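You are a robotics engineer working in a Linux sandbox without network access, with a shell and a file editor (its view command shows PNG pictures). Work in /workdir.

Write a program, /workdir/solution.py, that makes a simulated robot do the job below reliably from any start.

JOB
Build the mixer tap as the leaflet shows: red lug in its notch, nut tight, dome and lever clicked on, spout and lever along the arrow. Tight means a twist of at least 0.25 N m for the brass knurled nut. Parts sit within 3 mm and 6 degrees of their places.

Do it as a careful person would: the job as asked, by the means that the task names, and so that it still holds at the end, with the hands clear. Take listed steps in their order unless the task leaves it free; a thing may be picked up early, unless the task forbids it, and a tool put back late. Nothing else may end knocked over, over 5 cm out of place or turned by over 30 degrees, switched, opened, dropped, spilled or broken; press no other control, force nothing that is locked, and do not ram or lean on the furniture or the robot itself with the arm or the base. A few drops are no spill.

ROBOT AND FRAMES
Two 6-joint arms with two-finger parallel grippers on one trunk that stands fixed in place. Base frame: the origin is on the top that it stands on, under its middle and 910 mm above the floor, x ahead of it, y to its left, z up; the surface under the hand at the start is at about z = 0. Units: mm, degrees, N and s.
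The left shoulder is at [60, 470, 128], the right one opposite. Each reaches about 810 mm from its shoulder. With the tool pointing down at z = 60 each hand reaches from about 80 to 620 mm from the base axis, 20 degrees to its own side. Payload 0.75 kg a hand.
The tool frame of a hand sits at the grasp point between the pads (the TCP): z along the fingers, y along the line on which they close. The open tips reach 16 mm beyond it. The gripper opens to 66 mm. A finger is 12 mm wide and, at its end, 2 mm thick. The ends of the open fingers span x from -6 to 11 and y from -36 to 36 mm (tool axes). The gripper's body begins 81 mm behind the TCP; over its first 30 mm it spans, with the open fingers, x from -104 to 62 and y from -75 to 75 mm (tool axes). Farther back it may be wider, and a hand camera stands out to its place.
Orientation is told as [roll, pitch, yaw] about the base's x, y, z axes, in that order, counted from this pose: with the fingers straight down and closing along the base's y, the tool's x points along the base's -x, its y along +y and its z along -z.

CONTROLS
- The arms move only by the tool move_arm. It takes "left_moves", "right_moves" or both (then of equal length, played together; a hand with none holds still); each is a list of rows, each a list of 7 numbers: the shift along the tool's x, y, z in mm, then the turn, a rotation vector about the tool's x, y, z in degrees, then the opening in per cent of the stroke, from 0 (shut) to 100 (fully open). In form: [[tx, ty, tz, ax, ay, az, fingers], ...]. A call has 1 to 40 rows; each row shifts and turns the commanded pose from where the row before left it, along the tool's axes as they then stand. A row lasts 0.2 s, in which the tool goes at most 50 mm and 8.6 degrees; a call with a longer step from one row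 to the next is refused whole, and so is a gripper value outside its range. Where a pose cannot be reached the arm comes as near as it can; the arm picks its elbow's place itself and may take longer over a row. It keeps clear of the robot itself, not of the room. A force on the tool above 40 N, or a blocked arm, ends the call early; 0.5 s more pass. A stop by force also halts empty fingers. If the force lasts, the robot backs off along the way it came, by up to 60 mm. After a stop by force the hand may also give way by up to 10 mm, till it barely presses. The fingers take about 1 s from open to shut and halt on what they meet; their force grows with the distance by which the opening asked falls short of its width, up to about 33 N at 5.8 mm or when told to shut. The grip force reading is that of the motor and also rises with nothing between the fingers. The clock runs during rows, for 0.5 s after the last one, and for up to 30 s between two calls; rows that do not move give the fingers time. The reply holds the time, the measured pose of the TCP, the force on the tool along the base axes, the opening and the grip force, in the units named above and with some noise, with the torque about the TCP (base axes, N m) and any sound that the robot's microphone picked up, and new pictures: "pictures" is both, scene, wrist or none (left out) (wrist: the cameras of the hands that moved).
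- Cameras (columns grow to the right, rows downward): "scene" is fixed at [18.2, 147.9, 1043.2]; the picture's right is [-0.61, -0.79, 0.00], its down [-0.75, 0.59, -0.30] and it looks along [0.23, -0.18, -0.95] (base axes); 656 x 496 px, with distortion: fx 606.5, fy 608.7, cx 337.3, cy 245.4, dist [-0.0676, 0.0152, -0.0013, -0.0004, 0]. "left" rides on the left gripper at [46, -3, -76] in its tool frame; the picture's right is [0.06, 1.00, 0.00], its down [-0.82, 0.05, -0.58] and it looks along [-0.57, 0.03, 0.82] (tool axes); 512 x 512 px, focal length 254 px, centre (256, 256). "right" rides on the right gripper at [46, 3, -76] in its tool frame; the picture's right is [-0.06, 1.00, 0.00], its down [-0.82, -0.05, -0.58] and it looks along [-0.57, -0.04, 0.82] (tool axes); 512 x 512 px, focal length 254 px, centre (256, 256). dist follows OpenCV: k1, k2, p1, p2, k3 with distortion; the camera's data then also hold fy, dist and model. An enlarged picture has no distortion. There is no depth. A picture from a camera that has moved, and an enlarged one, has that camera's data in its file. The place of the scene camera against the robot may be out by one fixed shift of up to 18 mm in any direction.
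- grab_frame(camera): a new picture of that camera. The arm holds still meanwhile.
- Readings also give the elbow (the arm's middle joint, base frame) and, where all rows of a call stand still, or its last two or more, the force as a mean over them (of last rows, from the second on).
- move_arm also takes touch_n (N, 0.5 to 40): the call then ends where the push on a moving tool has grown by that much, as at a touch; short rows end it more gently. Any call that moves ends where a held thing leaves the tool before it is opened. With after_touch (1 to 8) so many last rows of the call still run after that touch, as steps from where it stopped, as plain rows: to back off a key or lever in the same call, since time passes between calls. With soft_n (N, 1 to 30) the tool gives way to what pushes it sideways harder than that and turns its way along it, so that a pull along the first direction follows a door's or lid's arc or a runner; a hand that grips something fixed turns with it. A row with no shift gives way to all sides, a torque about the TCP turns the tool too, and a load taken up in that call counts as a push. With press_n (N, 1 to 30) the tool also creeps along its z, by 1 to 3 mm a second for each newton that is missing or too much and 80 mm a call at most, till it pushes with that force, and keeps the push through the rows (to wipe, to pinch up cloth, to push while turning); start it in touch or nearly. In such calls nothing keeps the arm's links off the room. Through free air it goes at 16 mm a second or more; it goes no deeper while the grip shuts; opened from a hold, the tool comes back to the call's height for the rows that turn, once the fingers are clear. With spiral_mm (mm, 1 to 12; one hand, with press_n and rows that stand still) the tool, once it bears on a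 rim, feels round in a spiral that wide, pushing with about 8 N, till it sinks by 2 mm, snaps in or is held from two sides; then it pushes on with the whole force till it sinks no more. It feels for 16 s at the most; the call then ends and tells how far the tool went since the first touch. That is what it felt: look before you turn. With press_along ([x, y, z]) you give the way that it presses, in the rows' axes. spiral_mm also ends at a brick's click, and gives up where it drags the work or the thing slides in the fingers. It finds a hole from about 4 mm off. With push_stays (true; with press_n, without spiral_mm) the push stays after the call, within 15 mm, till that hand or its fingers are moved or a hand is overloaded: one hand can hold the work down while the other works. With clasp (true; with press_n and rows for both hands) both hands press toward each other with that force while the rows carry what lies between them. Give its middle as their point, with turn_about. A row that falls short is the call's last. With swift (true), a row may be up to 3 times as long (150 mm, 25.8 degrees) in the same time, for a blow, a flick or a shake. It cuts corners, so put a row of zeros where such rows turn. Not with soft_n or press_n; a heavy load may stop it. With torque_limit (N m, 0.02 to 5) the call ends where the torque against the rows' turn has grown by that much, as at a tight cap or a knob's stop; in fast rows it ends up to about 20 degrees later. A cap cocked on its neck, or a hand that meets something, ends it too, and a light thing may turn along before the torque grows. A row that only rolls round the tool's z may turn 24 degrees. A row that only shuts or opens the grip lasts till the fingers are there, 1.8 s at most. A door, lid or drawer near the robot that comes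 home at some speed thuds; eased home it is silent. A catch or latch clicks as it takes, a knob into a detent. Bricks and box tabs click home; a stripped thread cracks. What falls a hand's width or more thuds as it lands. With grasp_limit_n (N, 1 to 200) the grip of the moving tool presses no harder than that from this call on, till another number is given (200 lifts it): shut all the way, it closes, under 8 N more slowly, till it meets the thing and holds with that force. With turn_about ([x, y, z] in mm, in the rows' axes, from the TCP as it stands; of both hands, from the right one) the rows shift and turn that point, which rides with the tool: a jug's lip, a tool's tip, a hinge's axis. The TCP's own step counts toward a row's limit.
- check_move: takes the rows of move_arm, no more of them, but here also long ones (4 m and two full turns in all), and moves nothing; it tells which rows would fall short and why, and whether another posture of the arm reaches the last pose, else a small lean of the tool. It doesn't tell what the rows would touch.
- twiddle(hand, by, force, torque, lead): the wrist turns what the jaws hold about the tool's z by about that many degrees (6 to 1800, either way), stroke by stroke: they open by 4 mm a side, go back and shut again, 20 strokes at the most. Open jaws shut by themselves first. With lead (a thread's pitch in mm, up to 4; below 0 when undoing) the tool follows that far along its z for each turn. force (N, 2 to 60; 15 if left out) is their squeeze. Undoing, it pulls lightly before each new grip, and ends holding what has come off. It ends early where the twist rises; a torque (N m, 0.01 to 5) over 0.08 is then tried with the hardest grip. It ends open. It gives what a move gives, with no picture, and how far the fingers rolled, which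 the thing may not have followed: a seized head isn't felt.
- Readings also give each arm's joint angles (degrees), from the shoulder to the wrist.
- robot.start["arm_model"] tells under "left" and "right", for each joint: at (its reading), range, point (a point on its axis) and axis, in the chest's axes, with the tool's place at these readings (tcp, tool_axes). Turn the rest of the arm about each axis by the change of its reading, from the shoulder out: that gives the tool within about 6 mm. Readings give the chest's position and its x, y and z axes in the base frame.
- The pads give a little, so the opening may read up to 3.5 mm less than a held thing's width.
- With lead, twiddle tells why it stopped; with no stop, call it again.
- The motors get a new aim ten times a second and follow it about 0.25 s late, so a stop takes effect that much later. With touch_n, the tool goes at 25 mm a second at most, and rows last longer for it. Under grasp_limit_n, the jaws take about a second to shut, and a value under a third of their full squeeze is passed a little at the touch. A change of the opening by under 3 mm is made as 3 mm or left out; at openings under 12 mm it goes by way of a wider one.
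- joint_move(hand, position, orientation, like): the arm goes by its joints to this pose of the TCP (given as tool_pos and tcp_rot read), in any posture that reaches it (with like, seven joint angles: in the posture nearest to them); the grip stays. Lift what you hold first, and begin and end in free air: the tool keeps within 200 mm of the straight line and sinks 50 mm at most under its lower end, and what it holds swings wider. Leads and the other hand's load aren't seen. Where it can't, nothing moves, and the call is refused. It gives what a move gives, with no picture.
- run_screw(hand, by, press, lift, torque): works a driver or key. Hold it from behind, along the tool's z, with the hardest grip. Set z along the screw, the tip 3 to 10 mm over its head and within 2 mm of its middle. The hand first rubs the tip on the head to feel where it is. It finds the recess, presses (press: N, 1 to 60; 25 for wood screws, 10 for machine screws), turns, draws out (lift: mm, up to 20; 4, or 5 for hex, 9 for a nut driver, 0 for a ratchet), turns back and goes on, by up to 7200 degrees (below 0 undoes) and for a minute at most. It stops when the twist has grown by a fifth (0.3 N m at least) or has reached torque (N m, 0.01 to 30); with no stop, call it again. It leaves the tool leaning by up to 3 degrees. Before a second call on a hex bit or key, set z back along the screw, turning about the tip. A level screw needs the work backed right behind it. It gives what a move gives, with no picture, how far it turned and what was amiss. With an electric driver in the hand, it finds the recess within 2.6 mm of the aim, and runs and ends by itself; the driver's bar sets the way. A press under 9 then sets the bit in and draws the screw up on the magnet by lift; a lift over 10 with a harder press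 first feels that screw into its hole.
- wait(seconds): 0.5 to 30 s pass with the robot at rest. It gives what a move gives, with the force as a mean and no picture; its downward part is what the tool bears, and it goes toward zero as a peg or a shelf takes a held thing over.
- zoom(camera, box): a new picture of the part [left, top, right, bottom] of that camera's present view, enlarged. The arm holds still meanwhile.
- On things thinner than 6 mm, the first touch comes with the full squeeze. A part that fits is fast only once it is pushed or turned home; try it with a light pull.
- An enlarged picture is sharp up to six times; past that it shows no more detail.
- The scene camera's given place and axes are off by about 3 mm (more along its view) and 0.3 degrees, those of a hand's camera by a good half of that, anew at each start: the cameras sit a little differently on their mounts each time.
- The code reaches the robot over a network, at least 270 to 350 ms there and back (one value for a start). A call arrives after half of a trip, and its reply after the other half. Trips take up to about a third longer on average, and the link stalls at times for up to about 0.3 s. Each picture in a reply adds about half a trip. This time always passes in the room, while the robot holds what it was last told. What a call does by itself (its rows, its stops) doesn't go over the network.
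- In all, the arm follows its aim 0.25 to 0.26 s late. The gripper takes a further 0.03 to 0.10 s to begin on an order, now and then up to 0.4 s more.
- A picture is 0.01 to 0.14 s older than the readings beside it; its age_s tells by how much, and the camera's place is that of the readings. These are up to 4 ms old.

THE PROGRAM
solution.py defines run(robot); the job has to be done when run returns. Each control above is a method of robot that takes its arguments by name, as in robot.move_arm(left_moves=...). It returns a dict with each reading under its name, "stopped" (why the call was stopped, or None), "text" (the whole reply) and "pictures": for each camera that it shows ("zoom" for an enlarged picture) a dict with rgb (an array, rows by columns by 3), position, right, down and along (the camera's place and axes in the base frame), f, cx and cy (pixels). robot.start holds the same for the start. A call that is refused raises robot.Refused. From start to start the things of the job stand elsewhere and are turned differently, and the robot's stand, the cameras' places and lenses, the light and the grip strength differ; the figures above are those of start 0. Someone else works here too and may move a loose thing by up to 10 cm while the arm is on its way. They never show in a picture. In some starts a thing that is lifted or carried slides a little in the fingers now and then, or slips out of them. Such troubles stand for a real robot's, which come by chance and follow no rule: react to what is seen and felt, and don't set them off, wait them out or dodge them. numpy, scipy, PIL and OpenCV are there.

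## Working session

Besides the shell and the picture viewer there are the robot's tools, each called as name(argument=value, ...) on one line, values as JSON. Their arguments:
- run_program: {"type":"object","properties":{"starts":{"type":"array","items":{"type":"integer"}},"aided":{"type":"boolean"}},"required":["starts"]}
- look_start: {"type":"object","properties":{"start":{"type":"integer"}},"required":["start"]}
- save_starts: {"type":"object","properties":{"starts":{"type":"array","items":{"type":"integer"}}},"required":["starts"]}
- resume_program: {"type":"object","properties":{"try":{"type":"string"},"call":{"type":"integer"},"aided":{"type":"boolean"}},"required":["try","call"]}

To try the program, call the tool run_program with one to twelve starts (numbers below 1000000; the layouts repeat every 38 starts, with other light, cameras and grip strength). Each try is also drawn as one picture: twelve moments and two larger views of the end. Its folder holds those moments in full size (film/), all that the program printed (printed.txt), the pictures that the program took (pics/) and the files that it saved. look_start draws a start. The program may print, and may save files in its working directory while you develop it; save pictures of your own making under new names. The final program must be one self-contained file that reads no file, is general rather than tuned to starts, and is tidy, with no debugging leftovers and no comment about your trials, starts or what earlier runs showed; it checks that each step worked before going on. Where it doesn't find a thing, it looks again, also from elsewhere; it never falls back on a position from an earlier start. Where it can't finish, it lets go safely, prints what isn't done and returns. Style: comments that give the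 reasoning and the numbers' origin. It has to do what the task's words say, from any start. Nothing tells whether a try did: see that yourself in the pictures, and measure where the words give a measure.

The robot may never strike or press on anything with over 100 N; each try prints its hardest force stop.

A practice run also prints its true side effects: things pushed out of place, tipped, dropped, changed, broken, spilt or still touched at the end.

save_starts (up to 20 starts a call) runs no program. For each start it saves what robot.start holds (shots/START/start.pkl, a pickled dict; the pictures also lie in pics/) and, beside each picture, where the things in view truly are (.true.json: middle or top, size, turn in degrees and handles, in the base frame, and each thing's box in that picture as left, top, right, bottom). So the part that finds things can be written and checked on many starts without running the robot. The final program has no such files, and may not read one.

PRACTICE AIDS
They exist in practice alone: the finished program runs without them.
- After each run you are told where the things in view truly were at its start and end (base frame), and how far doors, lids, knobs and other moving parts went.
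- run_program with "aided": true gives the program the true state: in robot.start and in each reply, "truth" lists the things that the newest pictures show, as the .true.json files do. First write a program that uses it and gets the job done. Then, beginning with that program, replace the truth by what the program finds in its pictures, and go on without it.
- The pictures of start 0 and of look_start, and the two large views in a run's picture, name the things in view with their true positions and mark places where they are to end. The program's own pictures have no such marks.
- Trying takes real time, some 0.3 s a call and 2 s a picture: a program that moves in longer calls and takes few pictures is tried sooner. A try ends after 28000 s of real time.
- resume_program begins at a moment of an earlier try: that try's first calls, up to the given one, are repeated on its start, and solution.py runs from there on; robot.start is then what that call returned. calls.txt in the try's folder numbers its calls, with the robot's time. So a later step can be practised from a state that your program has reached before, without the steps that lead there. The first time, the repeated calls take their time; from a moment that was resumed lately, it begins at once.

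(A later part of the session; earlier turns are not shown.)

run_program(starts=[1018,1019,1020,1021,1022,1023], aided=false)

```text
start 1018: the program ran to its end; ended at 894 s after 325 calls; force stops 0; side effects: none; picture: runs/041_start1018/film.png
truly, at the start (base frame, mm): tap body block middle [306.0, -3.0, 84.0], turned -10.0 degrees; tap cartridge middle [284.0, 168.0, 42.0], turned -177.0 degrees; swivel spout middle [318.0, -284.0, 26.0], turned -70.0 degrees; brass knurled nut middle [262.0, 331.0, 23.0], turned -123.0 degrees; chrome dome cover middle [130.0, 313.0, 34.0], turned -32.0 degrees; tap lever middle [390.0, 257.0, 28.0], turned 127.0 degrees; tap parts board middle [289.0, 2.0, 40.0], turned -89.0 degrees; tap leaflet middle [605.0, -50.0, 133.0], turned -101.0 degrees
truly, at the end (base frame, mm): tap body block middle [306.0, -4.0, 84.0], turned -9.0 degrees; tap cartridge middle [247.0, 5.0, 164.0], turned -10.0 degrees; swivel spout middle [332.0, -9.0, 133.0], turned -10.0 degrees; brass knurled nut middle [247.0, 6.0, 161.0], turned -32.0 degrees; chrome dome cover middle [247.0, 6.0, 157.0], turned 96.0 degrees; tap lever middle [285.0, -1.0, 205.0], turned -12.0 degrees
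The nut is tight at 0.54 N m.
The tap is built.

start 1019: the program ran to its end; ended at 1313 s after 513 calls; force stops 0; side effects: none; picture: runs/041_start1019/film.png
truly, at the start (base frame, mm): tap body block middle [292.0, -16.0, 84.0], turned -83.0 degrees; tap cartridge middle [191.0, 295.0, 42.0], turned -118.0 degrees; swivel spout middle [288.0, -200.0, 67.0], turned -3.0 degrees; brass knurled nut middle [289.0, 340.0, 23.0], turned -110.0 degrees; chrome dome cover middle [326.0, 202.0, 36.0], turned 151.0 degrees; tap lever middle [433.0, 295.0, 28.0], turned 54.0 degrees; tap parts board middle [291.0, 0.0, 40.0], turned -93.0 degrees; tap leaflet middle [610.0, -28.0, 133.0], turned -95.0 degrees
truly, at the end (base frame, mm): tap body block middle [295.0, -15.0, 84.0], turned -83.0 degrees; tap cartridge middle [286.0, 44.0, 164.0], turned -82.0 degrees; swivel spout middle [298.0, -40.0, 133.0], turned -83.0 degrees; brass knurled nut middle [288.0, 45.0, 161.0], turned 24.0 degrees; chrome dome cover middle [288.0, 45.0, 157.0], turned 130.0 degrees; tap lever middle [292.0, 6.0, 205.0], turned -84.0 degrees
Trying again: the spout is not where it should be.
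The nut is tight at 0.58 N m.
The tap is built.

start 1020: the program ran to its end; ended at 1420 s after 555 calls; force stops 0; side effects: none; picture: runs/041_start1020/film.png
truly, at the start (base frame, mm): tap body block middle [253.0, -28.0, 84.0], turned -88.0 degrees; tap cartridge middle [82.0, 76.0, 19.0], turned 92.0 degrees; swivel spout middle [266.0, -275.0, 30.0], turned 117.0 degrees; brass knurled nut middle [226.0, 282.0, 23.0], turned -178.0 degrees; chrome dome cover middle [290.0, 169.0, 36.0], turned -88.0 degrees; tap lever middle [392.0, 251.0, 28.0], turned 75.0 degrees; tap parts board middle [293.0, -26.0, 40.0], turned -88.0 degrees; tap leaflet middle [598.0, -102.0, 133.0], turned -83.0 degrees
truly, at the end (base frame, mm): tap body block middle [256.0, -28.0, 84.0], turned -88.0 degrees; tap cartridge middle [253.0, 32.0, 164.0], turned -92.0 degrees; swivel spout middle [257.0, -54.0, 133.0], turned -88.0 degrees; brass knurled nut middle [255.0, 32.0, 161.0], turned -38.0 degrees; chrome dome cover middle [255.0, 32.0, 157.0], turned -82.0 degrees; tap lever middle [257.0, -6.0, 205.0], turned -88.0 degrees
Trying again: stopped in row 5 (right hand): the held thing left the tool; the commanded pose is now the measured one.
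The spout is not in the fingers.
Trying again: the spout does not go down.
Trying again: the right arm finds no clear way.
Trying again: the cartridge is not where it should be.
Trying again: stopped in row 5 (left hand): the held thing left the tool; the commanded pose is now the measured one.
The nut is not in the fingers.
The nut is tight at 0.53 N m.
Trying again: stopped in row 5 (left hand): the held thing left the tool; the commanded pose is now the measured one.
The lever is not in the fingers.
The tap is built.

start 1021: the program ran to its end; ended at 1040 s after 389 calls; force stops 0; side effects: none; picture: runs/041_start1021/film.png
truly, at the start (base frame, mm): tap body block middle [194.0, -76.0, 80.0], turned -177.0 degrees; tap cartridge middle [147.0, 50.0, 42.0], turned -70.0 degrees; swivel spout middle [245.0, -226.0, 30.0], turned 22.0 degrees; brass knurled nut middle [240.0, 372.0, 14.0], turned -27.0 degrees; chrome dome cover middle [304.0, 101.0, 36.0], turned 155.0 degrees; tap lever middle [411.0, 373.0, 13.0], turned 90.0 degrees; tap parts board middle [290.0, -12.0, 40.0], turned -91.0 degrees; tap leaflet middle [595.0, -11.0, 133.0], turned -101.0 degrees
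truly, at the end (base frame, mm): tap body block middle [200.0, -66.0, 80.0], turned -173.0 degrees; tap cartridge middle [255.0, -57.0, 163.0], turned -173.0 degrees; swivel spout middle [172.0, -66.0, 128.0], turned -175.0 degrees; chrome dome cover middle [256.0, -59.0, 156.0], turned 157.0 degrees; tap lever middle [216.0, -64.0, 202.0], turned -173.0 degrees
Trying again: the nut is not where it should be.
The nut is tight at 0.51 N m.
The tap is built.

start 1022: the program ran to its end; ended at 940 s after 363 calls; force stops 0; side effects: none; picture: runs/041_start1022/film.png
truly, at the start (base frame, mm): tap body block middle [227.0, 10.0, 84.0], turned 11.0 degrees; tap cartridge middle [163.0, 177.0, 42.0], turned -68.0 degrees; swivel spout middle [189.0, -205.0, 33.0], turned 155.0 degrees; brass knurled nut middle [214.0, 297.0, 23.0], turned 72.0 degrees; chrome dome cover middle [233.0, 201.0, 36.0], turned -89.0 degrees; tap lever middle [356.0, 312.0, 28.0], turned 63.0 degrees; tap leaflet middle [536.0, -100.0, 133.0], turned -93.0 degrees; tap parts board middle [252.0, 17.0, 40.0], turned -90.0 degrees
truly, at the end (base frame, mm): tap body block middle [227.0, 7.0, 84.0], turned 11.0 degrees; tap cartridge middle [169.0, -6.0, 164.0], turned 15.0 degrees; swivel spout middle [253.0, 12.0, 133.0], turned 11.0 degrees; brass knurled nut middle [169.0, -5.0, 161.0], turned 49.0 degrees; chrome dome cover middle [169.0, -5.0, 157.0], turned -105.0 degrees; tap lever middle [206.0, 5.0, 205.0], turned 13.0 degrees
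The nut is tight at 0.53 N m.
The tap is built.

start 1023: the program ran to its end; ended at 1118 s after 431 calls; force stops 0; side effects: none; picture: runs/041_start1023/film.png
truly, at the start (base frame, mm): tap body block middle [276.0, 19.0, 84.0], turned 146.0 degrees; tap cartridge middle [192.0, 196.0, 42.0], turned -66.0 degrees; swivel spout middle [189.0, -194.0, 32.0], turned -171.0 degrees; brass knurled nut middle [218.0, 357.0, 22.0], turned 90.0 degrees; chrome dome cover middle [284.0, 205.0, 36.0], turned -91.0 degrees; tap lever middle [364.0, 345.0, 28.0], turned -4.0 degrees; tap parts board middle [275.0, 10.0, 40.0], turned -91.0 degrees; tap leaflet middle [600.0, 99.0, 133.0], turned -97.0 degrees
truly, at the end (base frame, mm): tap body block middle [282.0, 20.0, 84.0], turned 146.0 degrees; tap cartridge middle [333.0, -12.0, 164.0], turned 146.0 degrees; swivel spout middle [261.0, 33.0, 133.0], turned 147.0 degrees; chrome dome cover middle [332.0, -14.0, 157.0], turned -65.0 degrees; tap lever middle [300.0, 8.0, 205.0], turned 146.0 degrees
Trying again: the nut is not where it should be.
The nut is tight at 0.52 N m.
The tap is built.
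```

View /workdir/runs/041_start1020/film.png

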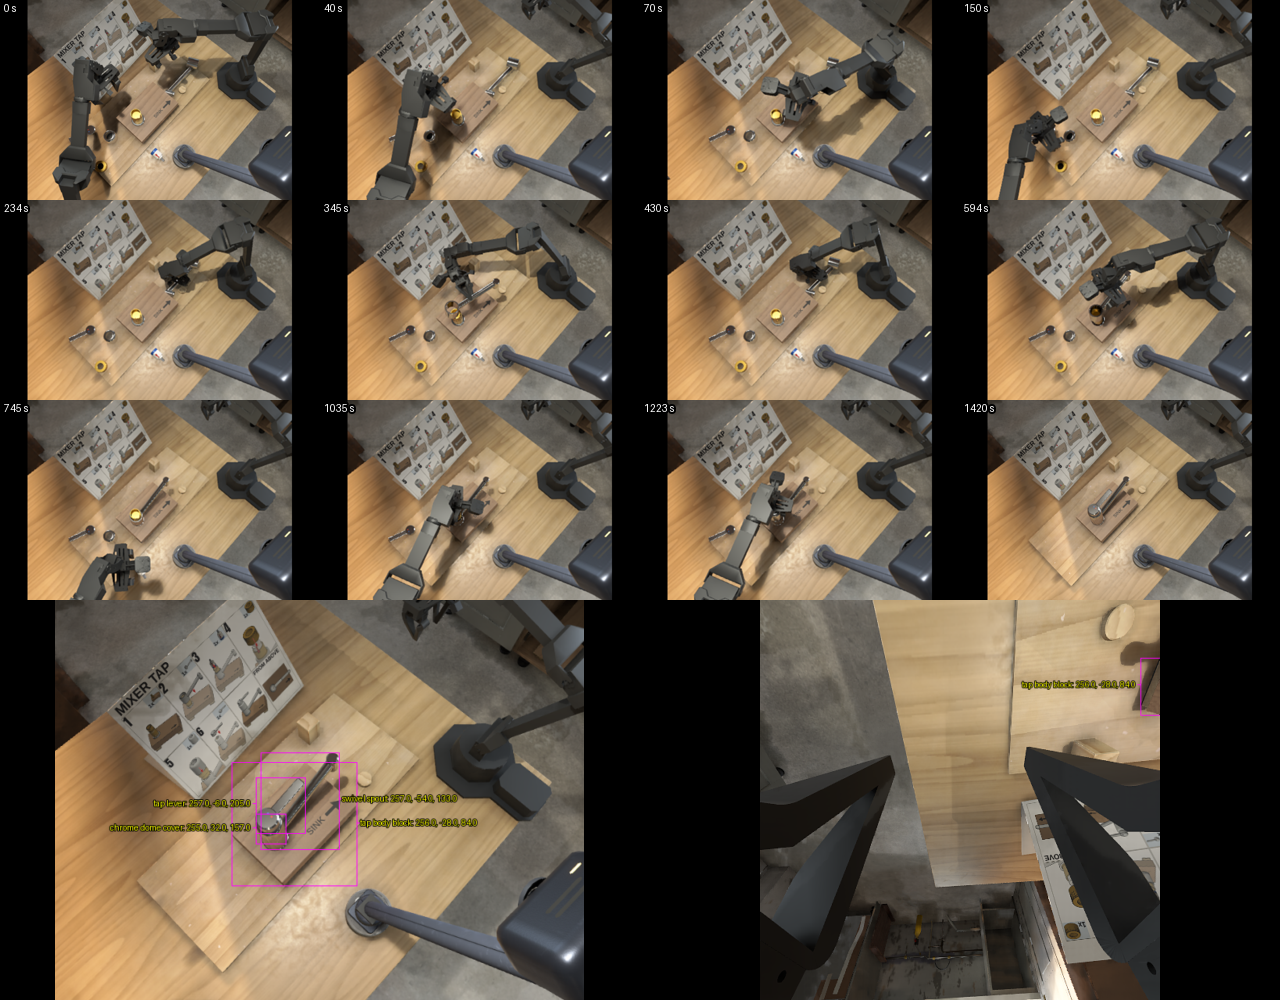

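run_program(starts=[1024,1025,1026,1027,1028,1029], aided=false)

```text
start 1024: the program ran to its end; ended at 916 s after 347 calls; force stops 0; side effects: none; picture: runs/042_start1024/film.png
truly, at the start (base frame, mm): tap body block middle [220.0, -11.0, 84.0], turned -28.0 degrees; tap cartridge middle [172.0, 167.0, 42.0], turned -72.0 degrees; swivel spout middle [312.0, -289.0, 27.0], turned -50.0 degrees; brass knurled nut middle [295.0, 366.0, 14.0], turned 43.0 degrees; chrome dome cover middle [140.0, 307.0, 33.0], turned 49.0 degrees; tap lever middle [422.0, 312.0, 31.0], turned -124.0 degrees; tap parts board middle [288.0, -11.0, 40.0], turned -93.0 degrees; tap leaflet middle [596.0, -94.0, 133.0], turned -90.0 degrees
truly, at the end (base frame, mm): tap body block middle [231.0, -21.0, 84.0], turned -28.0 degrees; tap cartridge middle [177.0, 5.0, 164.0], turned -28.0 degrees; swivel spout middle [254.0, -32.0, 133.0], turned -27.0 degrees; brass knurled nut middle [178.0, 7.0, 161.0], turned -21.0 degrees; chrome dome cover middle [178.0, 7.0, 157.0], turned 45.0 degrees; tap lever middle [212.0, -11.0, 205.0], turned -27.0 degrees
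Trying again: stopped in row 12 (left hand): the held thing left the tool; the commanded pose is now the measured one.
The nut is not in the fingers.
The nut is tight at 0.62 N m.
The tap is built.

start 1025: the program ran to its end; ended at 974 s after 351 calls; force stops 0; side effects: none; picture: runs/042_start1025/film.png
truly, at the start (base frame, mm): tap body block middle [220.0, -35.0, 84.0], turned -111.0 degrees; tap cartridge middle [169.0, 213.0, 42.0], turned 56.0 degrees; swivel spout middle [314.0, -338.0, 25.0], turned -58.0 degrees; brass knurled nut middle [354.0, 234.0, 23.0], turned 114.0 degrees; chrome dome cover middle [311.0, 156.0, 36.0], turned -93.0 degrees; tap lever middle [232.0, 437.0, 19.0], turned 144.0 degrees; tap parts board middle [294.0, -38.0, 40.0], turned -93.0 degrees; tap leaflet middle [586.0, 20.0, 133.0], turned -94.0 degrees
truly, at the end (base frame, mm): tap body block middle [225.0, -41.0, 84.0], turned -113.0 degrees; tap cartridge middle [248.0, 15.0, 164.0], turned -116.0 degrees; swivel spout middle [215.0, -64.0, 133.0], turned -114.0 degrees; brass knurled nut middle [249.0, 14.0, 161.0], turned 171.0 degrees; chrome dome cover middle [249.0, 14.0, 157.0], turned -114.0 degrees; tap lever middle [235.0, -21.0, 205.0], turned -113.0 degrees
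The nut is tight at 0.55 N m.
The tap is built.

start 1026: the program ran to its end; ended at 1099 s after 415 calls; force stops 0; side effects: none; picture: runs/042_start1026/film.png
truly, at the start (base frame, mm): tap body block middle [226.0, -31.0, 84.0], turned -19.0 degrees; tap cartridge middle [195.0, 138.0, 42.0], turned -85.0 degrees; swivel spout middle [295.0, -255.0, 34.0], turned 154.0 degrees; brass knurled nut middle [258.0, 241.0, 23.0], turned 177.0 degrees; chrome dome cover middle [295.0, 152.0, 36.0], turned 71.0 degrees; tap lever middle [344.0, 345.0, 28.0], turned 91.0 degrees; tap parts board middle [289.0, -15.0, 40.0], turned -91.0 degrees; tap leaflet middle [612.0, -30.0, 133.0], turned -98.0 degrees
truly, at the end (base frame, mm): tap body block middle [228.0, -36.0, 84.0], turned -18.0 degrees; tap cartridge middle [170.0, -19.0, 164.0], turned -19.0 degrees; swivel spout middle [252.0, -44.0, 133.0], turned -18.0 degrees; brass knurled nut middle [171.0, -18.0, 161.0], turned 128.0 degrees; chrome dome cover middle [171.0, -18.0, 157.0], turned 53.0 degrees; tap lever middle [207.0, -30.0, 205.0], turned -19.0 degrees
The nut is tight at 0.50 N m.
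The tap is built.

start 1027: the program ran to its end; ended at 977 s after 371 calls; force stops 0; side effects: none; picture: runs/042_start1027/film.png
truly, at the start (base frame, mm): tap body block middle [330.0, -11.0, 84.0], turned 6.0 degrees; tap cartridge middle [170.0, -59.0, 42.0], turned 93.0 degrees; swivel spout middle [256.0, -276.0, 27.0], turned -92.0 degrees; brass knurled nut middle [435.0, 355.0, 19.0], turned -5.0 degrees; chrome dome cover middle [132.0, 79.0, 33.0], turned -169.0 degrees; tap lever middle [322.0, 352.0, 19.0], turned -34.0 degrees; tap parts board middle [296.0, 0.0, 40.0], turned -90.0 degrees; tap leaflet middle [589.0, 30.0, 133.0], turned -86.0 degrees
truly, at the end (base frame, mm): tap body block middle [330.0, -3.0, 84.0], turned 4.0 degrees; swivel spout middle [356.0, -3.0, 133.0], turned 3.0 degrees; chrome dome cover middle [270.0, -7.0, 157.0], turned 139.0 degrees; tap lever middle [309.0, -4.0, 205.0], turned 5.0 degrees
The nut is tight at 0.52 N m.
Trying again: stopped in row 7 (left hand): the held thing left the tool; the commanded pose is now the measured one.
The lever is not in the fingers.
The tap is built.

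start 1028: the program ran to its end; ended at 1375 s after 529 calls; force stops 0; side effects: none; picture: runs/042_start1028/film.png
truly, at the start (base frame, mm): tap body block middle [311.0, -44.0, 84.0], turned 130.0 degrees; tap cartridge middle [137.0, 216.0, 42.0], turned 67.0 degrees; swivel spout middle [315.0, -331.0, 25.0], turned -67.0 degrees; brass knurled nut middle [272.0, 260.0, 23.0], turned -61.0 degrees; chrome dome cover middle [321.0, 180.0, 36.0], turned -168.0 degrees; tap lever middle [388.0, 283.0, 28.0], turned 156.0 degrees; tap parts board middle [285.0, -31.0, 40.0], turned -87.0 degrees; tap leaflet middle [587.0, 4.0, 133.0], turned -95.0 degrees
truly, at the end (base frame, mm): tap body block middle [321.0, -36.0, 84.0], turned 134.0 degrees; tap cartridge middle [363.0, -79.0, 164.0], turned 131.0 degrees; swivel spout middle [303.0, -18.0, 133.0], turned 133.0 degrees; brass knurled nut middle [362.0, -80.0, 161.0], turned 10.0 degrees; chrome dome cover middle [362.0, -80.0, 157.0], turned -72.0 degrees; tap lever middle [336.0, -52.0, 205.0], turned 133.0 degrees
The nut is tight at 0.51 N m.
Trying again: the dome is not where it should be.
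The tap is built.

start 1029: the program ran to its end; ended at 1067 s after 397 calls; force stops 0; side effects: none; picture: runs/042_start1029/film.png
truly, at the start (base frame, mm): tap body block middle [202.0, -11.0, 84.0], turned -16.0 degrees; tap cartridge middle [143.0, 239.0, 42.0], turned -71.0 degrees; swivel spout middle [255.0, -177.0, 67.0], turned -1.0 degrees; brass knurled nut middle [248.0, 340.0, 23.0], turned 142.0 degrees; chrome dome cover middle [159.0, 359.0, 36.0], turned -164.0 degrees; tap lever middle [340.0, 247.0, 28.0], turned -93.0 degrees; tap parts board middle [255.0, 23.0, 40.0], turned -91.0 degrees; tap leaflet middle [598.0, -81.0, 133.0], turned -89.0 degrees
truly, at the end (base frame, mm): tap body block middle [200.0, -7.0, 84.0], turned -18.0 degrees; swivel spout middle [224.0, -15.0, 133.0], turned -18.0 degrees; chrome dome cover middle [142.0, 11.0, 157.0], turned 61.0 degrees; tap lever middle [179.0, 0.0, 205.0], turned -17.0 degrees
The nut is tight at 0.54 N m.
Trying again: stopped in row 5 (left hand): the held thing left the tool; the commanded pose is now the measured one.
The dome is not in the fingers.
The tap is built.
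```

run_program(starts=[1030,1031,1032,1033,1034], aided=false)

```text
start 1030: the program ran to its end; ended at 959 s after 353 calls; force stops 0; side effects: none; picture: runs/043_start1030/film.png
truly, at the start (base frame, mm): tap body block middle [226.0, -80.0, 84.0], turned -178.0 degrees; tap cartridge middle [318.0, 94.0, 42.0], turned -14.0 degrees; swivel spout middle [273.0, -244.0, 33.0], turned 168.0 degrees; brass knurled nut middle [393.0, 350.0, 19.0], turned -12.0 degrees; chrome dome cover middle [279.0, 181.0, 36.0], turned -86.0 degrees; tap lever middle [230.0, 386.0, 19.0], turned -17.0 degrees; tap parts board middle [288.0, -14.0, 40.0], turned -86.0 degrees; tap leaflet middle [595.0, -3.0, 133.0], turned -82.0 degrees
truly, at the end (base frame, mm): tap body block middle [231.0, -73.0, 84.0], turned -174.0 degrees; tap cartridge middle [290.0, -65.0, 164.0], turned -176.0 degrees; swivel spout middle [205.0, -75.0, 133.0], turned -174.0 degrees; chrome dome cover middle [290.0, -67.0, 157.0], turned -66.0 degrees; tap lever middle [253.0, -70.0, 205.0], turned -175.0 degrees
The nut is tight at 0.55 N m.
The tap is built.

start 1031: the program ran to its end; ended at 1114 s after 437 calls; force stops 0; side effects: none; picture: runs/043_start1031/film.png
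truly, at the start (base frame, mm): tap body block middle [308.0, 5.0, 84.0], turned -151.0 degrees; tap cartridge middle [94.0, 307.0, 16.0], turned -93.0 degrees; swivel spout middle [272.0, -270.0, 30.0], turned 16.0 degrees; brass knurled nut middle [227.0, 360.0, 22.0], turned -127.0 degrees; chrome dome cover middle [299.0, 209.0, 36.0], turned -89.0 degrees; tap lever middle [350.0, 305.0, 28.0], turned 16.0 degrees; tap leaflet middle [567.0, -132.0, 133.0], turned -91.0 degrees; tap parts board middle [296.0, 14.0, 40.0], turned -89.0 degrees
truly, at the end (base frame, mm): tap body block middle [313.0, 6.0, 84.0], turned -151.0 degrees; tap cartridge middle [365.0, 37.0, 164.0], turned -154.0 degrees; swivel spout middle [292.0, -8.0, 133.0], turned -149.0 degrees; brass knurled nut middle [366.0, 36.0, 161.0], turned 42.0 degrees; chrome dome cover middle [366.0, 36.0, 157.0], turned -88.0 degrees; tap lever middle [332.0, 18.0, 205.0], turned -153.0 degrees
The nut is tight at 0.52 N m.
The tap is built.

start 1032: the program ran to its end; ended at 1024 s after 383 calls; force stops 0; side effects: none; picture: runs/043_start1032/film.png
truly, at the start (base frame, mm): tap body block middle [218.0, 26.0, 84.0], turned -23.0 degrees; tap cartridge middle [226.0, 185.0, 42.0], turned -92.0 degrees; swivel spout middle [307.0, -290.0, 30.0], turned 174.0 degrees; brass knurled nut middle [197.0, 324.0, 23.0], turned -85.0 degrees; chrome dome cover middle [104.0, 329.0, 33.0], turned -121.0 degrees; tap lever middle [343.0, 255.0, 28.0], turned 64.0 degrees; tap parts board middle [251.0, -2.0, 40.0], turned -90.0 degrees; tap leaflet middle [566.0, -10.0, 133.0], turned -91.0 degrees
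truly, at the end (base frame, mm): tap body block middle [216.0, 19.0, 84.0], turned -21.0 degrees; tap cartridge middle [160.0, 40.0, 164.0], turned -21.0 degrees; swivel spout middle [240.0, 9.0, 133.0], turned -22.0 degrees; brass knurled nut middle [160.0, 41.0, 161.0], turned -113.0 degrees; chrome dome cover middle [160.0, 41.0, 157.0], turned -57.0 degrees; tap lever middle [196.0, 27.0, 205.0], turned -22.0 degrees
The nut is tight at 0.51 N m.
Trying again: stopped in row 6 (left hand): the held thing left the tool; the commanded pose is now the measured one.
The lever is not in the fingers.
The tap is built.

start 1033: the program ran to its end; ended at 1102 s after 415 calls; force stops 0; side effects: none; picture: runs/043_start1033/film.png
truly, at the start (base frame, mm): tap body block middle [256.0, 0.0, 84.0], turned -90.0 degrees; tap cartridge middle [78.0, 126.0, 18.0], turned 94.0 degrees; swivel spout middle [238.0, -264.0, 29.0], turned -141.0 degrees; brass knurled nut middle [279.0, 294.0, 23.0], turned -169.0 degrees; chrome dome cover middle [301.0, 195.0, 36.0], turned -90.0 degrees; tap lever middle [222.0, 376.0, 19.0], turned 171.0 degrees; tap parts board middle [296.0, 0.0, 40.0], turned -90.0 degrees; tap leaflet middle [611.0, -32.0, 133.0], turned -82.0 degrees
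truly, at the end (base frame, mm): tap body block middle [258.0, 1.0, 84.0], turned -90.0 degrees; tap cartridge middle [257.0, 60.0, 164.0], turned -90.0 degrees; swivel spout middle [256.0, -25.0, 133.0], turned -91.0 degrees; brass knurled nut middle [258.0, 61.0, 161.0], turned 175.0 degrees; chrome dome cover middle [258.0, 61.0, 157.0], turned 49.0 degrees; tap lever middle [258.0, 22.0, 205.0], turned -91.0 degrees
Trying again: the cartridge is not where it should be.
The nut is tight at 0.55 N m.
Trying again: stopped in row 5 (left hand): the held thing left the tool; the commanded pose is now the measured one.
The dome is not in the fingers.
The tap is built.

start 1034: the program ran to its end; ended at 1369 s after 459 calls; force stops 0; side effects: none; picture: runs/043_start1034/film.png
truly, at the start (base frame, mm): tap body block middle [291.0, 25.0, 84.0], turned 3.0 degrees; tap cartridge middle [192.0, 220.0, 42.0], turned 84.0 degrees; swivel spout middle [289.0, -304.0, 26.0], turned 99.0 degrees; brass knurled nut middle [278.0, 250.0, 23.0], turned 39.0 degrees; chrome dome cover middle [178.0, -105.0, 36.0], turned 5.0 degrees; tap lever middle [271.0, 335.0, 14.0], turned 1.0 degrees; tap parts board middle [263.0, -28.0, 40.0], turned -97.0 degrees; tap leaflet middle [604.0, -84.0, 133.0], turned -86.0 degrees
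truly, at the end (base frame, mm): tap body block middle [291.0, 18.0, 84.0], turned 4.0 degrees; tap cartridge middle [232.0, 12.0, 164.0], turned -1.0 degrees; swivel spout middle [317.0, 20.0, 133.0], turned 4.0 degrees; brass knurled nut middle [231.0, 13.0, 161.0], turned -122.0 degrees; chrome dome cover middle [231.0, 13.0, 157.0], turned -36.0 degrees; tap lever middle [270.0, 16.0, 205.0], turned 4.0 degrees
The nut is tight at 0.52 N m.
The tap is built.
```

run_program(starts=[1035,1036,1037,1038,1039], aided=false)

```text
start 1035: the program ran to its end; ended at 972 s after 368 calls; force stops 0; side effects: none; picture: runs/044_start1035/film.png
truly, at the start (base frame, mm): tap body block middle [223.0, 34.0, 84.0], turned -173.0 degrees; tap cartridge middle [156.0, 369.0, 33.0], turned 48.0 degrees; swivel spout middle [302.0, -253.0, 30.0], turned 100.0 degrees; brass knurled nut middle [265.0, 341.0, 20.0], turned 81.0 degrees; chrome dome cover middle [161.0, 240.0, 36.0], turned -16.0 degrees; tap lever middle [433.0, 285.0, 28.0], turned 35.0 degrees; tap parts board middle [271.0, -12.0, 40.0], turned -94.0 degrees; tap leaflet middle [603.0, -72.0, 133.0], turned -95.0 degrees
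truly, at the end (base frame, mm): tap body block middle [230.0, 30.0, 84.0], turned -175.0 degrees; tap cartridge middle [289.0, 36.0, 164.0], turned -174.0 degrees; swivel spout middle [204.0, 26.0, 133.0], turned -174.0 degrees; brass knurled nut middle [289.0, 34.0, 161.0], turned 81.0 degrees; chrome dome cover middle [289.0, 34.0, 157.0], turned -9.0 degrees; tap lever middle [251.0, 31.0, 205.0], turned -175.0 degrees
The nut is tight at 0.51 N m.
The tap is built.

start 1036: the program ran to its end; ended at 978 s after 381 calls; force stops 0; side effects: none; picture: runs/044_start1036/film.png
truly, at the start (base frame, mm): tap body block middle [277.0, -82.0, 84.0], turned 61.0 degrees; tap cartridge middle [184.0, 117.0, 42.0], turned -111.0 degrees; swivel spout middle [230.0, -308.0, 30.0], turned -14.0 degrees; brass knurled nut middle [223.0, 298.0, 19.0], turned -91.0 degrees; chrome dome cover middle [283.0, 111.0, 36.0], turned 89.0 degrees; tap lever middle [338.0, 367.0, 19.0], turned 121.0 degrees; tap leaflet middle [597.0, -79.0, 133.0], turned -102.0 degrees; tap parts board middle [296.0, -62.0, 40.0], turned -90.0 degrees
truly, at the end (base frame, mm): tap body block middle [276.0, -81.0, 84.0], turned 60.0 degrees; swivel spout middle [288.0, -58.0, 133.0], turned 61.0 degrees; chrome dome cover middle [246.0, -133.0, 157.0], turned 149.0 degrees; tap lever middle [265.0, -100.0, 205.0], turned 61.0 degrees
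The nut is tight at 0.50 N m.
The tap is built.

start 1037: the program ran to its end; ended at 1108 s after 419 calls; force stops 0; side effects: none; picture: runs/044_start1037/film.png
truly, at the start (base frame, mm): tap body block middle [226.0, -52.0, 84.0], turned 38.0 degrees; tap cartridge middle [88.0, 196.0, 17.0], turned -90.0 degrees; swivel spout middle [326.0, -283.0, 30.0], turned 28.0 degrees; brass knurled nut middle [242.0, 372.0, 14.0], turned -128.0 degrees; chrome dome cover middle [339.0, 138.0, 36.0], turned -15.0 degrees; tap lever middle [363.0, 397.0, 19.0], turned 64.0 degrees; tap parts board middle [290.0, -26.0, 40.0], turned -92.0 degrees; tap leaflet middle [599.0, 81.0, 133.0], turned -81.0 degrees
truly, at the end (base frame, mm): tap body block middle [225.0, -52.0, 84.0], turned 38.0 degrees; tap cartridge middle [179.0, -89.0, 164.0], turned 37.0 degrees; swivel spout middle [246.0, -36.0, 133.0], turned 37.0 degrees; chrome dome cover middle [178.0, -88.0, 157.0], turned -81.0 degrees; tap lever middle [207.0, -64.0, 205.0], turned 39.0 degrees
The nut is tight at 0.55 N m.
Trying again: the lever is not where it should be.
The tap is built.

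start 1038: the program ran to its end; ended at 849 s after 305 calls; force stops 0; side effects: none; picture: runs/044_start1038/film.png
truly, at the start (base frame, mm): tap body block middle [201.0, 4.0, 84.0], turned -92.0 degrees; tap cartridge middle [58.0, 135.0, 16.0], turned -100.0 degrees; swivel spout middle [285.0, -242.0, 30.0], turned -13.0 degrees; brass knurled nut middle [279.0, 269.0, 23.0], turned 134.0 degrees; chrome dome cover middle [280.0, 171.0, 36.0], turned 179.0 degrees; tap lever middle [352.0, 294.0, 28.0], turned 87.0 degrees; tap leaflet middle [555.0, 12.0, 133.0], turned -83.0 degrees; tap parts board middle [241.0, 2.0, 40.0], turned -92.0 degrees
truly, at the end (base frame, mm): tap body block middle [203.0, 3.0, 84.0], turned -92.0 degrees; tap cartridge middle [204.0, 62.0, 164.0], turned -89.0 degrees; swivel spout middle [202.0, -23.0, 133.0], turned -92.0 degrees; brass knurled nut middle [205.0, 63.0, 161.0], turned 37.0 degrees; chrome dome cover middle [205.0, 63.0, 157.0], turned -172.0 degrees; tap lever middle [204.0, 24.0, 205.0], turned -92.0 degrees
The nut is tight at 0.53 N m.
The tap is built.

start 1039: the program ran to its end; ended at 894 s after 348 calls; force stops 0; side effects: none; picture: runs/044_start1039/film.png
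truly, at the start (base frame, mm): tap body block middle [297.0, 8.0, 84.0], turned -18.0 degrees; tap cartridge middle [281.0, 172.0, 42.0], turned 44.0 degrees; swivel spout middle [289.0, -200.0, 67.0], turned -2.0 degrees; brass knurled nut middle [297.0, 290.0, 23.0], turned -3.0 degrees; chrome dome cover middle [163.0, 291.0, 36.0], turned 82.0 degrees; tap lever middle [437.0, 307.0, 28.0], turned -64.0 degrees; tap parts board middle [291.0, 0.0, 40.0], turned -92.0 degrees; tap leaflet middle [589.0, -48.0, 133.0], turned -93.0 degrees
truly, at the end (base frame, mm): tap body block middle [300.0, -3.0, 84.0], turned -15.0 degrees; tap cartridge middle [241.0, 12.0, 164.0], turned -15.0 degrees; swivel spout middle [325.0, -8.0, 133.0], turned -14.0 degrees; chrome dome cover middle [242.0, 13.0, 157.0], turned 63.0 degrees; tap lever middle [278.0, 3.0, 205.0], turned -15.0 degrees
Trying again: the cartridge is not where it should be.
The nut is tight at 0.58 N m.
The tap is built.
```

run_program(starts=[1040,1041,1042,1043], aided=false)

```text
start 1040: the program ran to its end; ended at 2138 s after 802 calls; force stops 0; side effects: tap dome on the floor; picture: runs/045_start1040/film.png
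truly, at the start (base frame, mm): tap body block middle [290.0, 28.0, 84.0], turned -180.0 degrees; tap cartridge middle [174.0, 222.0, 42.0], turned -89.0 degrees; swivel spout middle [325.0, -190.0, 30.0], turned 119.0 degrees; brass knurled nut middle [335.0, 261.0, 23.0], turned -65.0 degrees; chrome dome cover middle [153.0, 359.0, 32.0], turned -68.0 degrees; tap lever middle [451.0, 281.0, 28.0], turned -16.0 degrees; tap parts board middle [293.0, 12.0, 40.0], turned -91.0 degrees; tap leaflet middle [590.0, -26.0, 133.0], turned -94.0 degrees
truly, at the end (base frame, mm): tap body block middle [300.0, 26.0, 84.0], turned 180.0 degrees; tap cartridge middle [359.0, 27.0, 164.0], turned -180.0 degrees; swivel spout middle [274.0, 26.0, 133.0], turned 179.0 degrees; brass knurled nut middle [360.0, 26.0, 161.0], turned -165.0 degrees; chrome dome cover middle [-343.0, 398.0, -882.0], turned -57.0 degrees; tap lever middle [453.0, 279.0, 28.0], turned -16.0 degrees
Trying again: stopped in row 4 (right hand): the held thing left the tool; the commanded pose is now the measured one.
The spout is not in the fingers.
Trying again: stopped in row 8 (left hand): the held thing left the tool; the commanded pose is now the measured one.
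The nut is not in the fingers.
The nut is tight at 0.61 N m.
Trying again: the dome is not where it should be.
Trying again: the dome is not where it should be.
Trying again: the dome is not where it should be.
The dome is not in the fingers.
Stopped: the dome is nowhere to be seen. Not done: dome, lever.

start 1041: the program ran to its end; ended at 842 s after 322 calls; force stops 0; side effects: none; picture: runs/045_start1041/film.png
truly, at the start (base frame, mm): tap body block middle [248.0, -47.0, 84.0], turned -94.0 degrees; tap cartridge middle [163.0, 149.0, 42.0], turned -100.0 degrees; swivel spout middle [248.0, -325.0, 27.0], turned -103.0 degrees; brass knurled nut middle [288.0, 210.0, 23.0], turned 16.0 degrees; chrome dome cover middle [139.0, 230.0, 33.0], turned 15.0 degrees; tap lever middle [323.0, 306.0, 13.0], turned -11.0 degrees; tap parts board middle [288.0, -49.0, 40.0], turned -94.0 degrees; tap leaflet middle [606.0, 4.0, 133.0], turned -87.0 degrees
truly, at the end (base frame, mm): tap body block middle [249.0, -46.0, 84.0], turned -94.0 degrees; tap cartridge middle [252.0, 14.0, 164.0], turned -93.0 degrees; swivel spout middle [247.0, -72.0, 133.0], turned -94.0 degrees; brass knurled nut middle [253.0, 14.0, 161.0], turned -107.0 degrees; chrome dome cover middle [253.0, 14.0, 157.0], turned 61.0 degrees; tap lever middle [251.0, -24.0, 205.0], turned -94.0 degrees
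The nut is tight at 0.52 N m.
The tap is built.

start 1042: the program ran to its end; ended at 983 s after 360 calls; force stops 0; side effects: none; picture: runs/045_start1042/film.png
truly, at the start (base frame, mm): tap body block middle [198.0, 45.0, 84.0], turned 173.0 degrees; tap cartridge middle [258.0, -106.0, 42.0], turned -14.0 degrees; swivel spout middle [273.0, -266.0, 25.0], turned 96.0 degrees; brass knurled nut middle [170.0, 261.0, 23.0], turned 16.0 degrees; chrome dome cover middle [242.0, 205.0, 36.0], turned -88.0 degrees; tap lever middle [336.0, 307.0, 28.0], turned -120.0 degrees; tap parts board middle [245.0, 10.0, 40.0], turned -88.0 degrees; tap leaflet middle [564.0, 26.0, 133.0], turned -95.0 degrees
truly, at the end (base frame, mm): tap body block middle [201.0, 42.0, 84.0], turned 172.0 degrees; tap cartridge middle [261.0, 36.0, 164.0], turned 173.0 degrees; swivel spout middle [176.0, 46.0, 133.0], turned 173.0 degrees; brass knurled nut middle [261.0, 34.0, 161.0], turned 157.0 degrees; chrome dome cover middle [261.0, 34.0, 157.0], turned -93.0 degrees; tap lever middle [223.0, 39.0, 205.0], turned 173.0 degrees
The nut is tight at 0.56 N m.
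Trying again: the lever is not where it should be.
The tap is built.

start 1043: the program ran to its end; ended at 1063 s after 389 calls; force stops 0; side effects: none; picture: runs/045_start1043/film.png
truly, at the start (base frame, mm): tap body block middle [244.0, -17.0, 84.0], turned -90.0 degrees; tap cartridge middle [148.0, 270.0, 42.0], turned -156.0 degrees; swivel spout middle [177.0, -191.0, 29.0], turned 178.0 degrees; brass knurled nut middle [255.0, 282.0, 23.0], turned -89.0 degrees; chrome dome cover middle [315.0, 163.0, 36.0], turned -60.0 degrees; tap lever middle [376.0, 284.0, 28.0], turned 19.0 degrees; tap parts board middle [284.0, -17.0, 40.0], turned -90.0 degrees; tap leaflet middle [563.0, -12.0, 133.0], turned -90.0 degrees
truly, at the end (base frame, mm): tap body block middle [246.0, -17.0, 84.0], turned -91.0 degrees; tap cartridge middle [246.0, 43.0, 164.0], turned -96.0 degrees; swivel spout middle [247.0, -43.0, 133.0], turned -91.0 degrees; brass knurled nut middle [247.0, 43.0, 161.0], turned 129.0 degrees; chrome dome cover middle [247.0, 43.0, 157.0], turned -77.0 degrees; tap lever middle [247.0, 4.0, 205.0], turned -91.0 degrees
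Trying again: a pose is out of reach.
The nut is tight at 0.51 N m.
The tap is built.
```

View /workdir/runs/045_start1040/film.png

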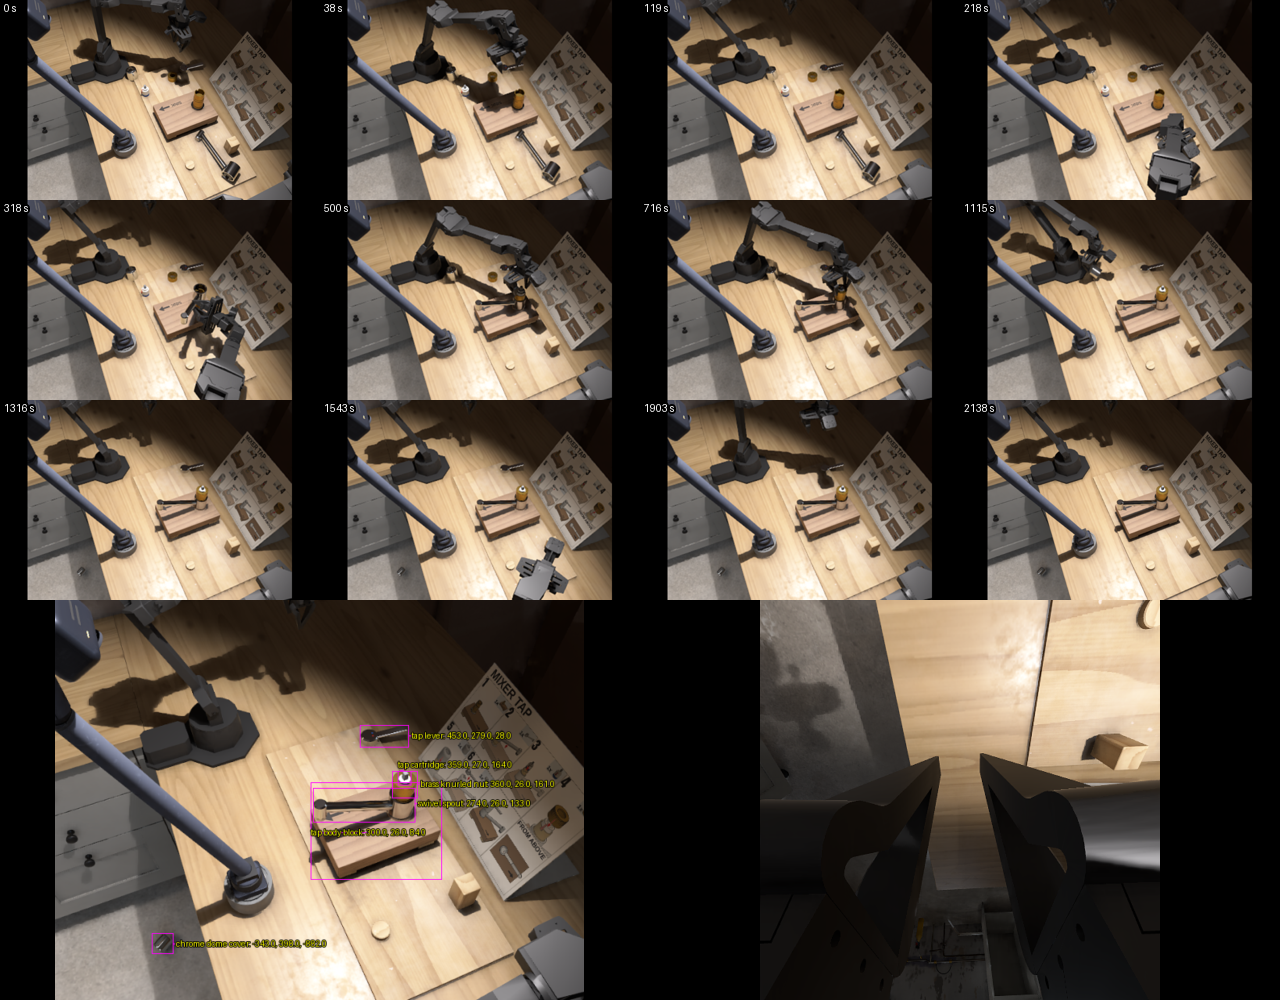

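```bash
cd /workdir; md5sum solution.py dev/final_v2.py; d=runs/045_start1040; ls $d/pics | wc -l; ls $d/pics | grep png | tr '\n' ' ' | cut -c1-6000
```

```text
c281f097ba29a1d59c83cd4e3d0f51be  solution.py
c281f097ba29a1d59c83cd4e3d0f51be  dev/final_v2.py
524
000_left.png 000_right.png 000_scene.png 005_left.png 008_left.png 010_left.png 013_left.png 015_left.png 018_left.png 020_left.png 023_left.png 026_left.png 030_right.png 033_right.png 035_right.png 038_right.png 040_right.png 043_right.png 045_right.png 048_right.png 050_right.png 053_zoom.png 056_zoom.png 060_zoom.png 063_zoom.png 066_zoom.png 068_zoom.png 071_zoom.png 073_zoom.png 076_zoom.png 078_zoom.png 082_zoom.png 095_zoom.png 101_right.png 104_right.png 106_right.png 108_right.png 110_right.png 113_zoom.png 115_zoom.png 118_zoom.png 126_zoom.png 129_zoom.png 131_zoom.png 132_zoom.png 140_zoom.png 143_zoom.png 148_zoom.png 151_zoom.png 153_zoom.png 155_zoom.png 159_zoom.png 198_zoom.png 200_zoom.png 202_zoom.png 205_zoom.png 207_zoom.png 217_zoom.png 220_zoom.png 221_zoom.png 240_zoom.png 242_zoom.png 244_zoom.png 249_zoom.png 252_zoom.png 253_zoom.png 275_zoom.png 277_zoom.png 279_zoom.png 290_zoom.png 292_zoom.png 294_zoom.png 311_zoom.png 313_zoom.png 314_zoom.png 333_zoom.png 335_zoom.png 337_zoom.png 343_zoom.png 345_zoom.png 346_zoom.png 357_zoom.png 359_zoom.png 361_zoom.png 374_zoom.png 382_zoom.png 391_zoom.png 407_zoom.png 416_zoom.png 425_zoom.png 440_zoom.png 443_zoom.png 445_zoom.png 450_zoom.png 452_zoom.png 453_zoom.png 482_zoom.png 495_zoom.png 497_zoom.png 499_left.png 501_left.png 503_left.png 505_left.png 507_left.png 509_zoom.png 511_zoom.png 513_zoom.png 516_zoom.png 518_zoom.png 520_zoom.png 522_zoom.png 524_zoom.png 526_zoom.png 528_zoom.png 530_left.png 532_left.png 534_left.png 536_left.png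 539_left.png 542_right.png 544_right.png 546_right.png 548_right.png 550_right.png 553_zoom.png 555_zoom.png 557_zoom.png 559_zoom.png 563_zoom.png 565_zoom.png 567_zoom.png 569_zoom.png 571_right.png 573_right.png 575_right.png 577_right.png 579_right.png 581_right.png 583_right.png 586_left.png 588_left.png 591_left.png 593_left.png 595_left.png 597_left.png 599_left.png 602_zoom.png 604_zoom.png 606_zoom.png 608_zoom.png 610_zoom.png 615_zoom.png 617_zoom.png 619_right.png 621_right.png 623_right.png 625_right.png 627_right.png 629_zoom.png 631_zoom.png 633_zoom.png 635_zoom.png 637_zoom.png 639_zoom.png 641_zoom.png 644_zoom.png 646_zoom.png 648_zoom.png 650_right.png 652_right.png 654_right.png 656_right.png 658_right.png 661_left.png 663_left.png 665_left.png 667_left.png 669_left.png 671_zoom.png 673_zoom.png 677_zoom.png 679_zoom.png 681_zoom.png 683_zoom.png 685_zoom.png 687_zoom.png 689_right.png 691_right.png 693_right.png 695_right.png 697_right.png 699_right.png 701_right.png 704_left.png 706_left.png 708_left.png 710_left.png 712_left.png 715_left.png 717_left.png 720_zoom.png 722_zoom.png 724_zoom.png 726_zoom.png 728_zoom.png 737_zoom.png 739_zoom.png 741_right.png 743_right.png 745_right.png 747_right.png 750_right.png 752_zoom.png 754_zoom.png 756_zoom.png 758_zoom.png 760_zoom.png 762_zoom.png 764_zoom.png 766_zoom.png 768_zoom.png 770_zoom.png 772_right.png 774_right.png 776_right.png 778_right.png 780_right.png 783_left.png 786_left.png 788_left.png 790_left.png 792_left.png 795_zoom.png 797_zoom.png 800_zoom.png 802_zoom.png 804_zoom.png 806_zoom.png 808_zoom.png 810_zoom.png 812_left.png 814_left.png 816_left.png 818_left.png 821_left.png 823_left.png 825_left.png 828_right.png 830_right.png 832_right.png 834_right.png 836_right.png 838_right.png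 840_right.png 843_zoom.png 845_zoom.png 848_zoom.png 850_zoom.png 852_zoom.png 854_zoom.png 857_zoom.png 859_zoom.png 
```

```bash
cd /workdir; d=runs/045_start1040; awk '$2>1060 && $2<1240' $d/calls.txt | awk '{printf "%s:%s:%s ", $1,$2,substr($4,1,4)}'; echo; python3 - <<'EOF'
from PIL import Image, ImageDraw
import json
d='/workdir/runs/045_start1040/pics/'
names=['071_zoom','073_zoom','443_zoom','445_zoom','450_zoom','452_zoom','453_zoom','482_zoom','495_zoom','497_zoom','499_left','501_left']
W=320
im=Image.new('RGB',(W*4,W*3))
for k,n in enumerate(names):
    p=Image.open(d+n+'.png').convert('RGB').resize((W,W))
    ImageDraw.Draw(p).text((4,4),n,fill=(255,255,0))
    im.paste(p,(k%4*W,k//4*W))
    j=json.load(open(d+n+'.json'))
    print(n,{k:(v if not isinstance(v,list) else [round(x,2) for x in v]) for k,v in j.items() if k in('position','along','time_s','t')})
im.save('/workdir/v/p.png')
print(j.keys())
EOF
```

```text
427:1062.8:move 428:1079.9:move 429:1084.0:move 430:1087.8:move 431:1091.7:move 432:1097.4:move 433:1099.8:move 434:1101.1:move 435:1101.4:zoom 436:1103.5:move 437:1105.0:move 438:1110.7:move 439:1113.0:move 440:1115.1:move 441:1117.2:move 442:1119.2:move 443:1121.3:move 444:1123.0:move 445:1125.2:move 446:1128.2:move 447:1128.5:zoom 448:1134.3:move 449:1134.7:zoom 450:1142.2:move 451:1142.6:grab 452:1144.9:move 453:1145.2:grab 454:1147.7:move 455:1148.0:grab 456:1150.3:move 457:1150.6:grab 458:1152.9:move 459:1153.3:grab 460:1159.1:move 461:1159.5:zoom 462:1164.4:move 463:1164.8:zoom 464:1172.4:move 465:1172.8:zoom 466:1177.6:move 467:1178.0:zoom 468:1188.2:move 469:1188.5:zoom 470:1193.5:move 471:1193.8:zoom 472:1202.6:move 473:1203.0:zoom 474:1208.6:move 475:1209.0:zoom 476:1220.3:move 477:1220.7:zoom 478:1224.3:move 479:1224.7:zoom 480:1229.7:move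 481:1230.0:grab 482:1232.7:move 483:1233.0:grab 484:1235.9:move 485:1236.3:grab 486:1238.9:move 487:1239.3:grab 
071_zoom {'position': [207.8, 316.5, 240.6], 'along': [-0.26, -0.76, -0.6]}
073_zoom {'position': [90.3, 233.0, 240.9], 'along': [0.77, 0.05, -0.64]}
443_zoom {'position': [246.9, 49.6, 323.6], 'along': [0.83, -0.14, -0.53]}
445_zoom {'position': [134.1, 375.1, 171.0], 'along': [0.32, -0.32, -0.89]}
450_zoom {'position': [128.6, 381.1, 157.6], 'along': [0.31, -0.31, -0.9]}
452_zoom {'position': [368.4, 31.0, 355.3], 'along': [0.0, 0.21, -0.98]}
453_zoom {'position': [368.4, 31.0, 355.3], 'along': [0.0, 0.21, -0.98]}
482_zoom {'position': [359.0, 19.7, 353.2], 'along': [0.04, 0.28, -0.96]}
495_zoom {'position': [159.0, 417.1, 239.6], 'along': [-0.04, -0.71, -0.71]}
497_zoom {'position': [63.2, 293.3, 217.0], 'along': [0.66, 0.54, -0.51]}
499_left {'position': [252.9, 362.7, 396.1], 'along': [-0.02, -0.49, -0.87]}
501_left {'position': [185.3, 456.6, 399.0], 'along': [-0.01, -0.5, -0.87]}
dict_keys(['position', 'right', 'down', 'along', 'f', 'cx', 'cy', 'age_s'])
```

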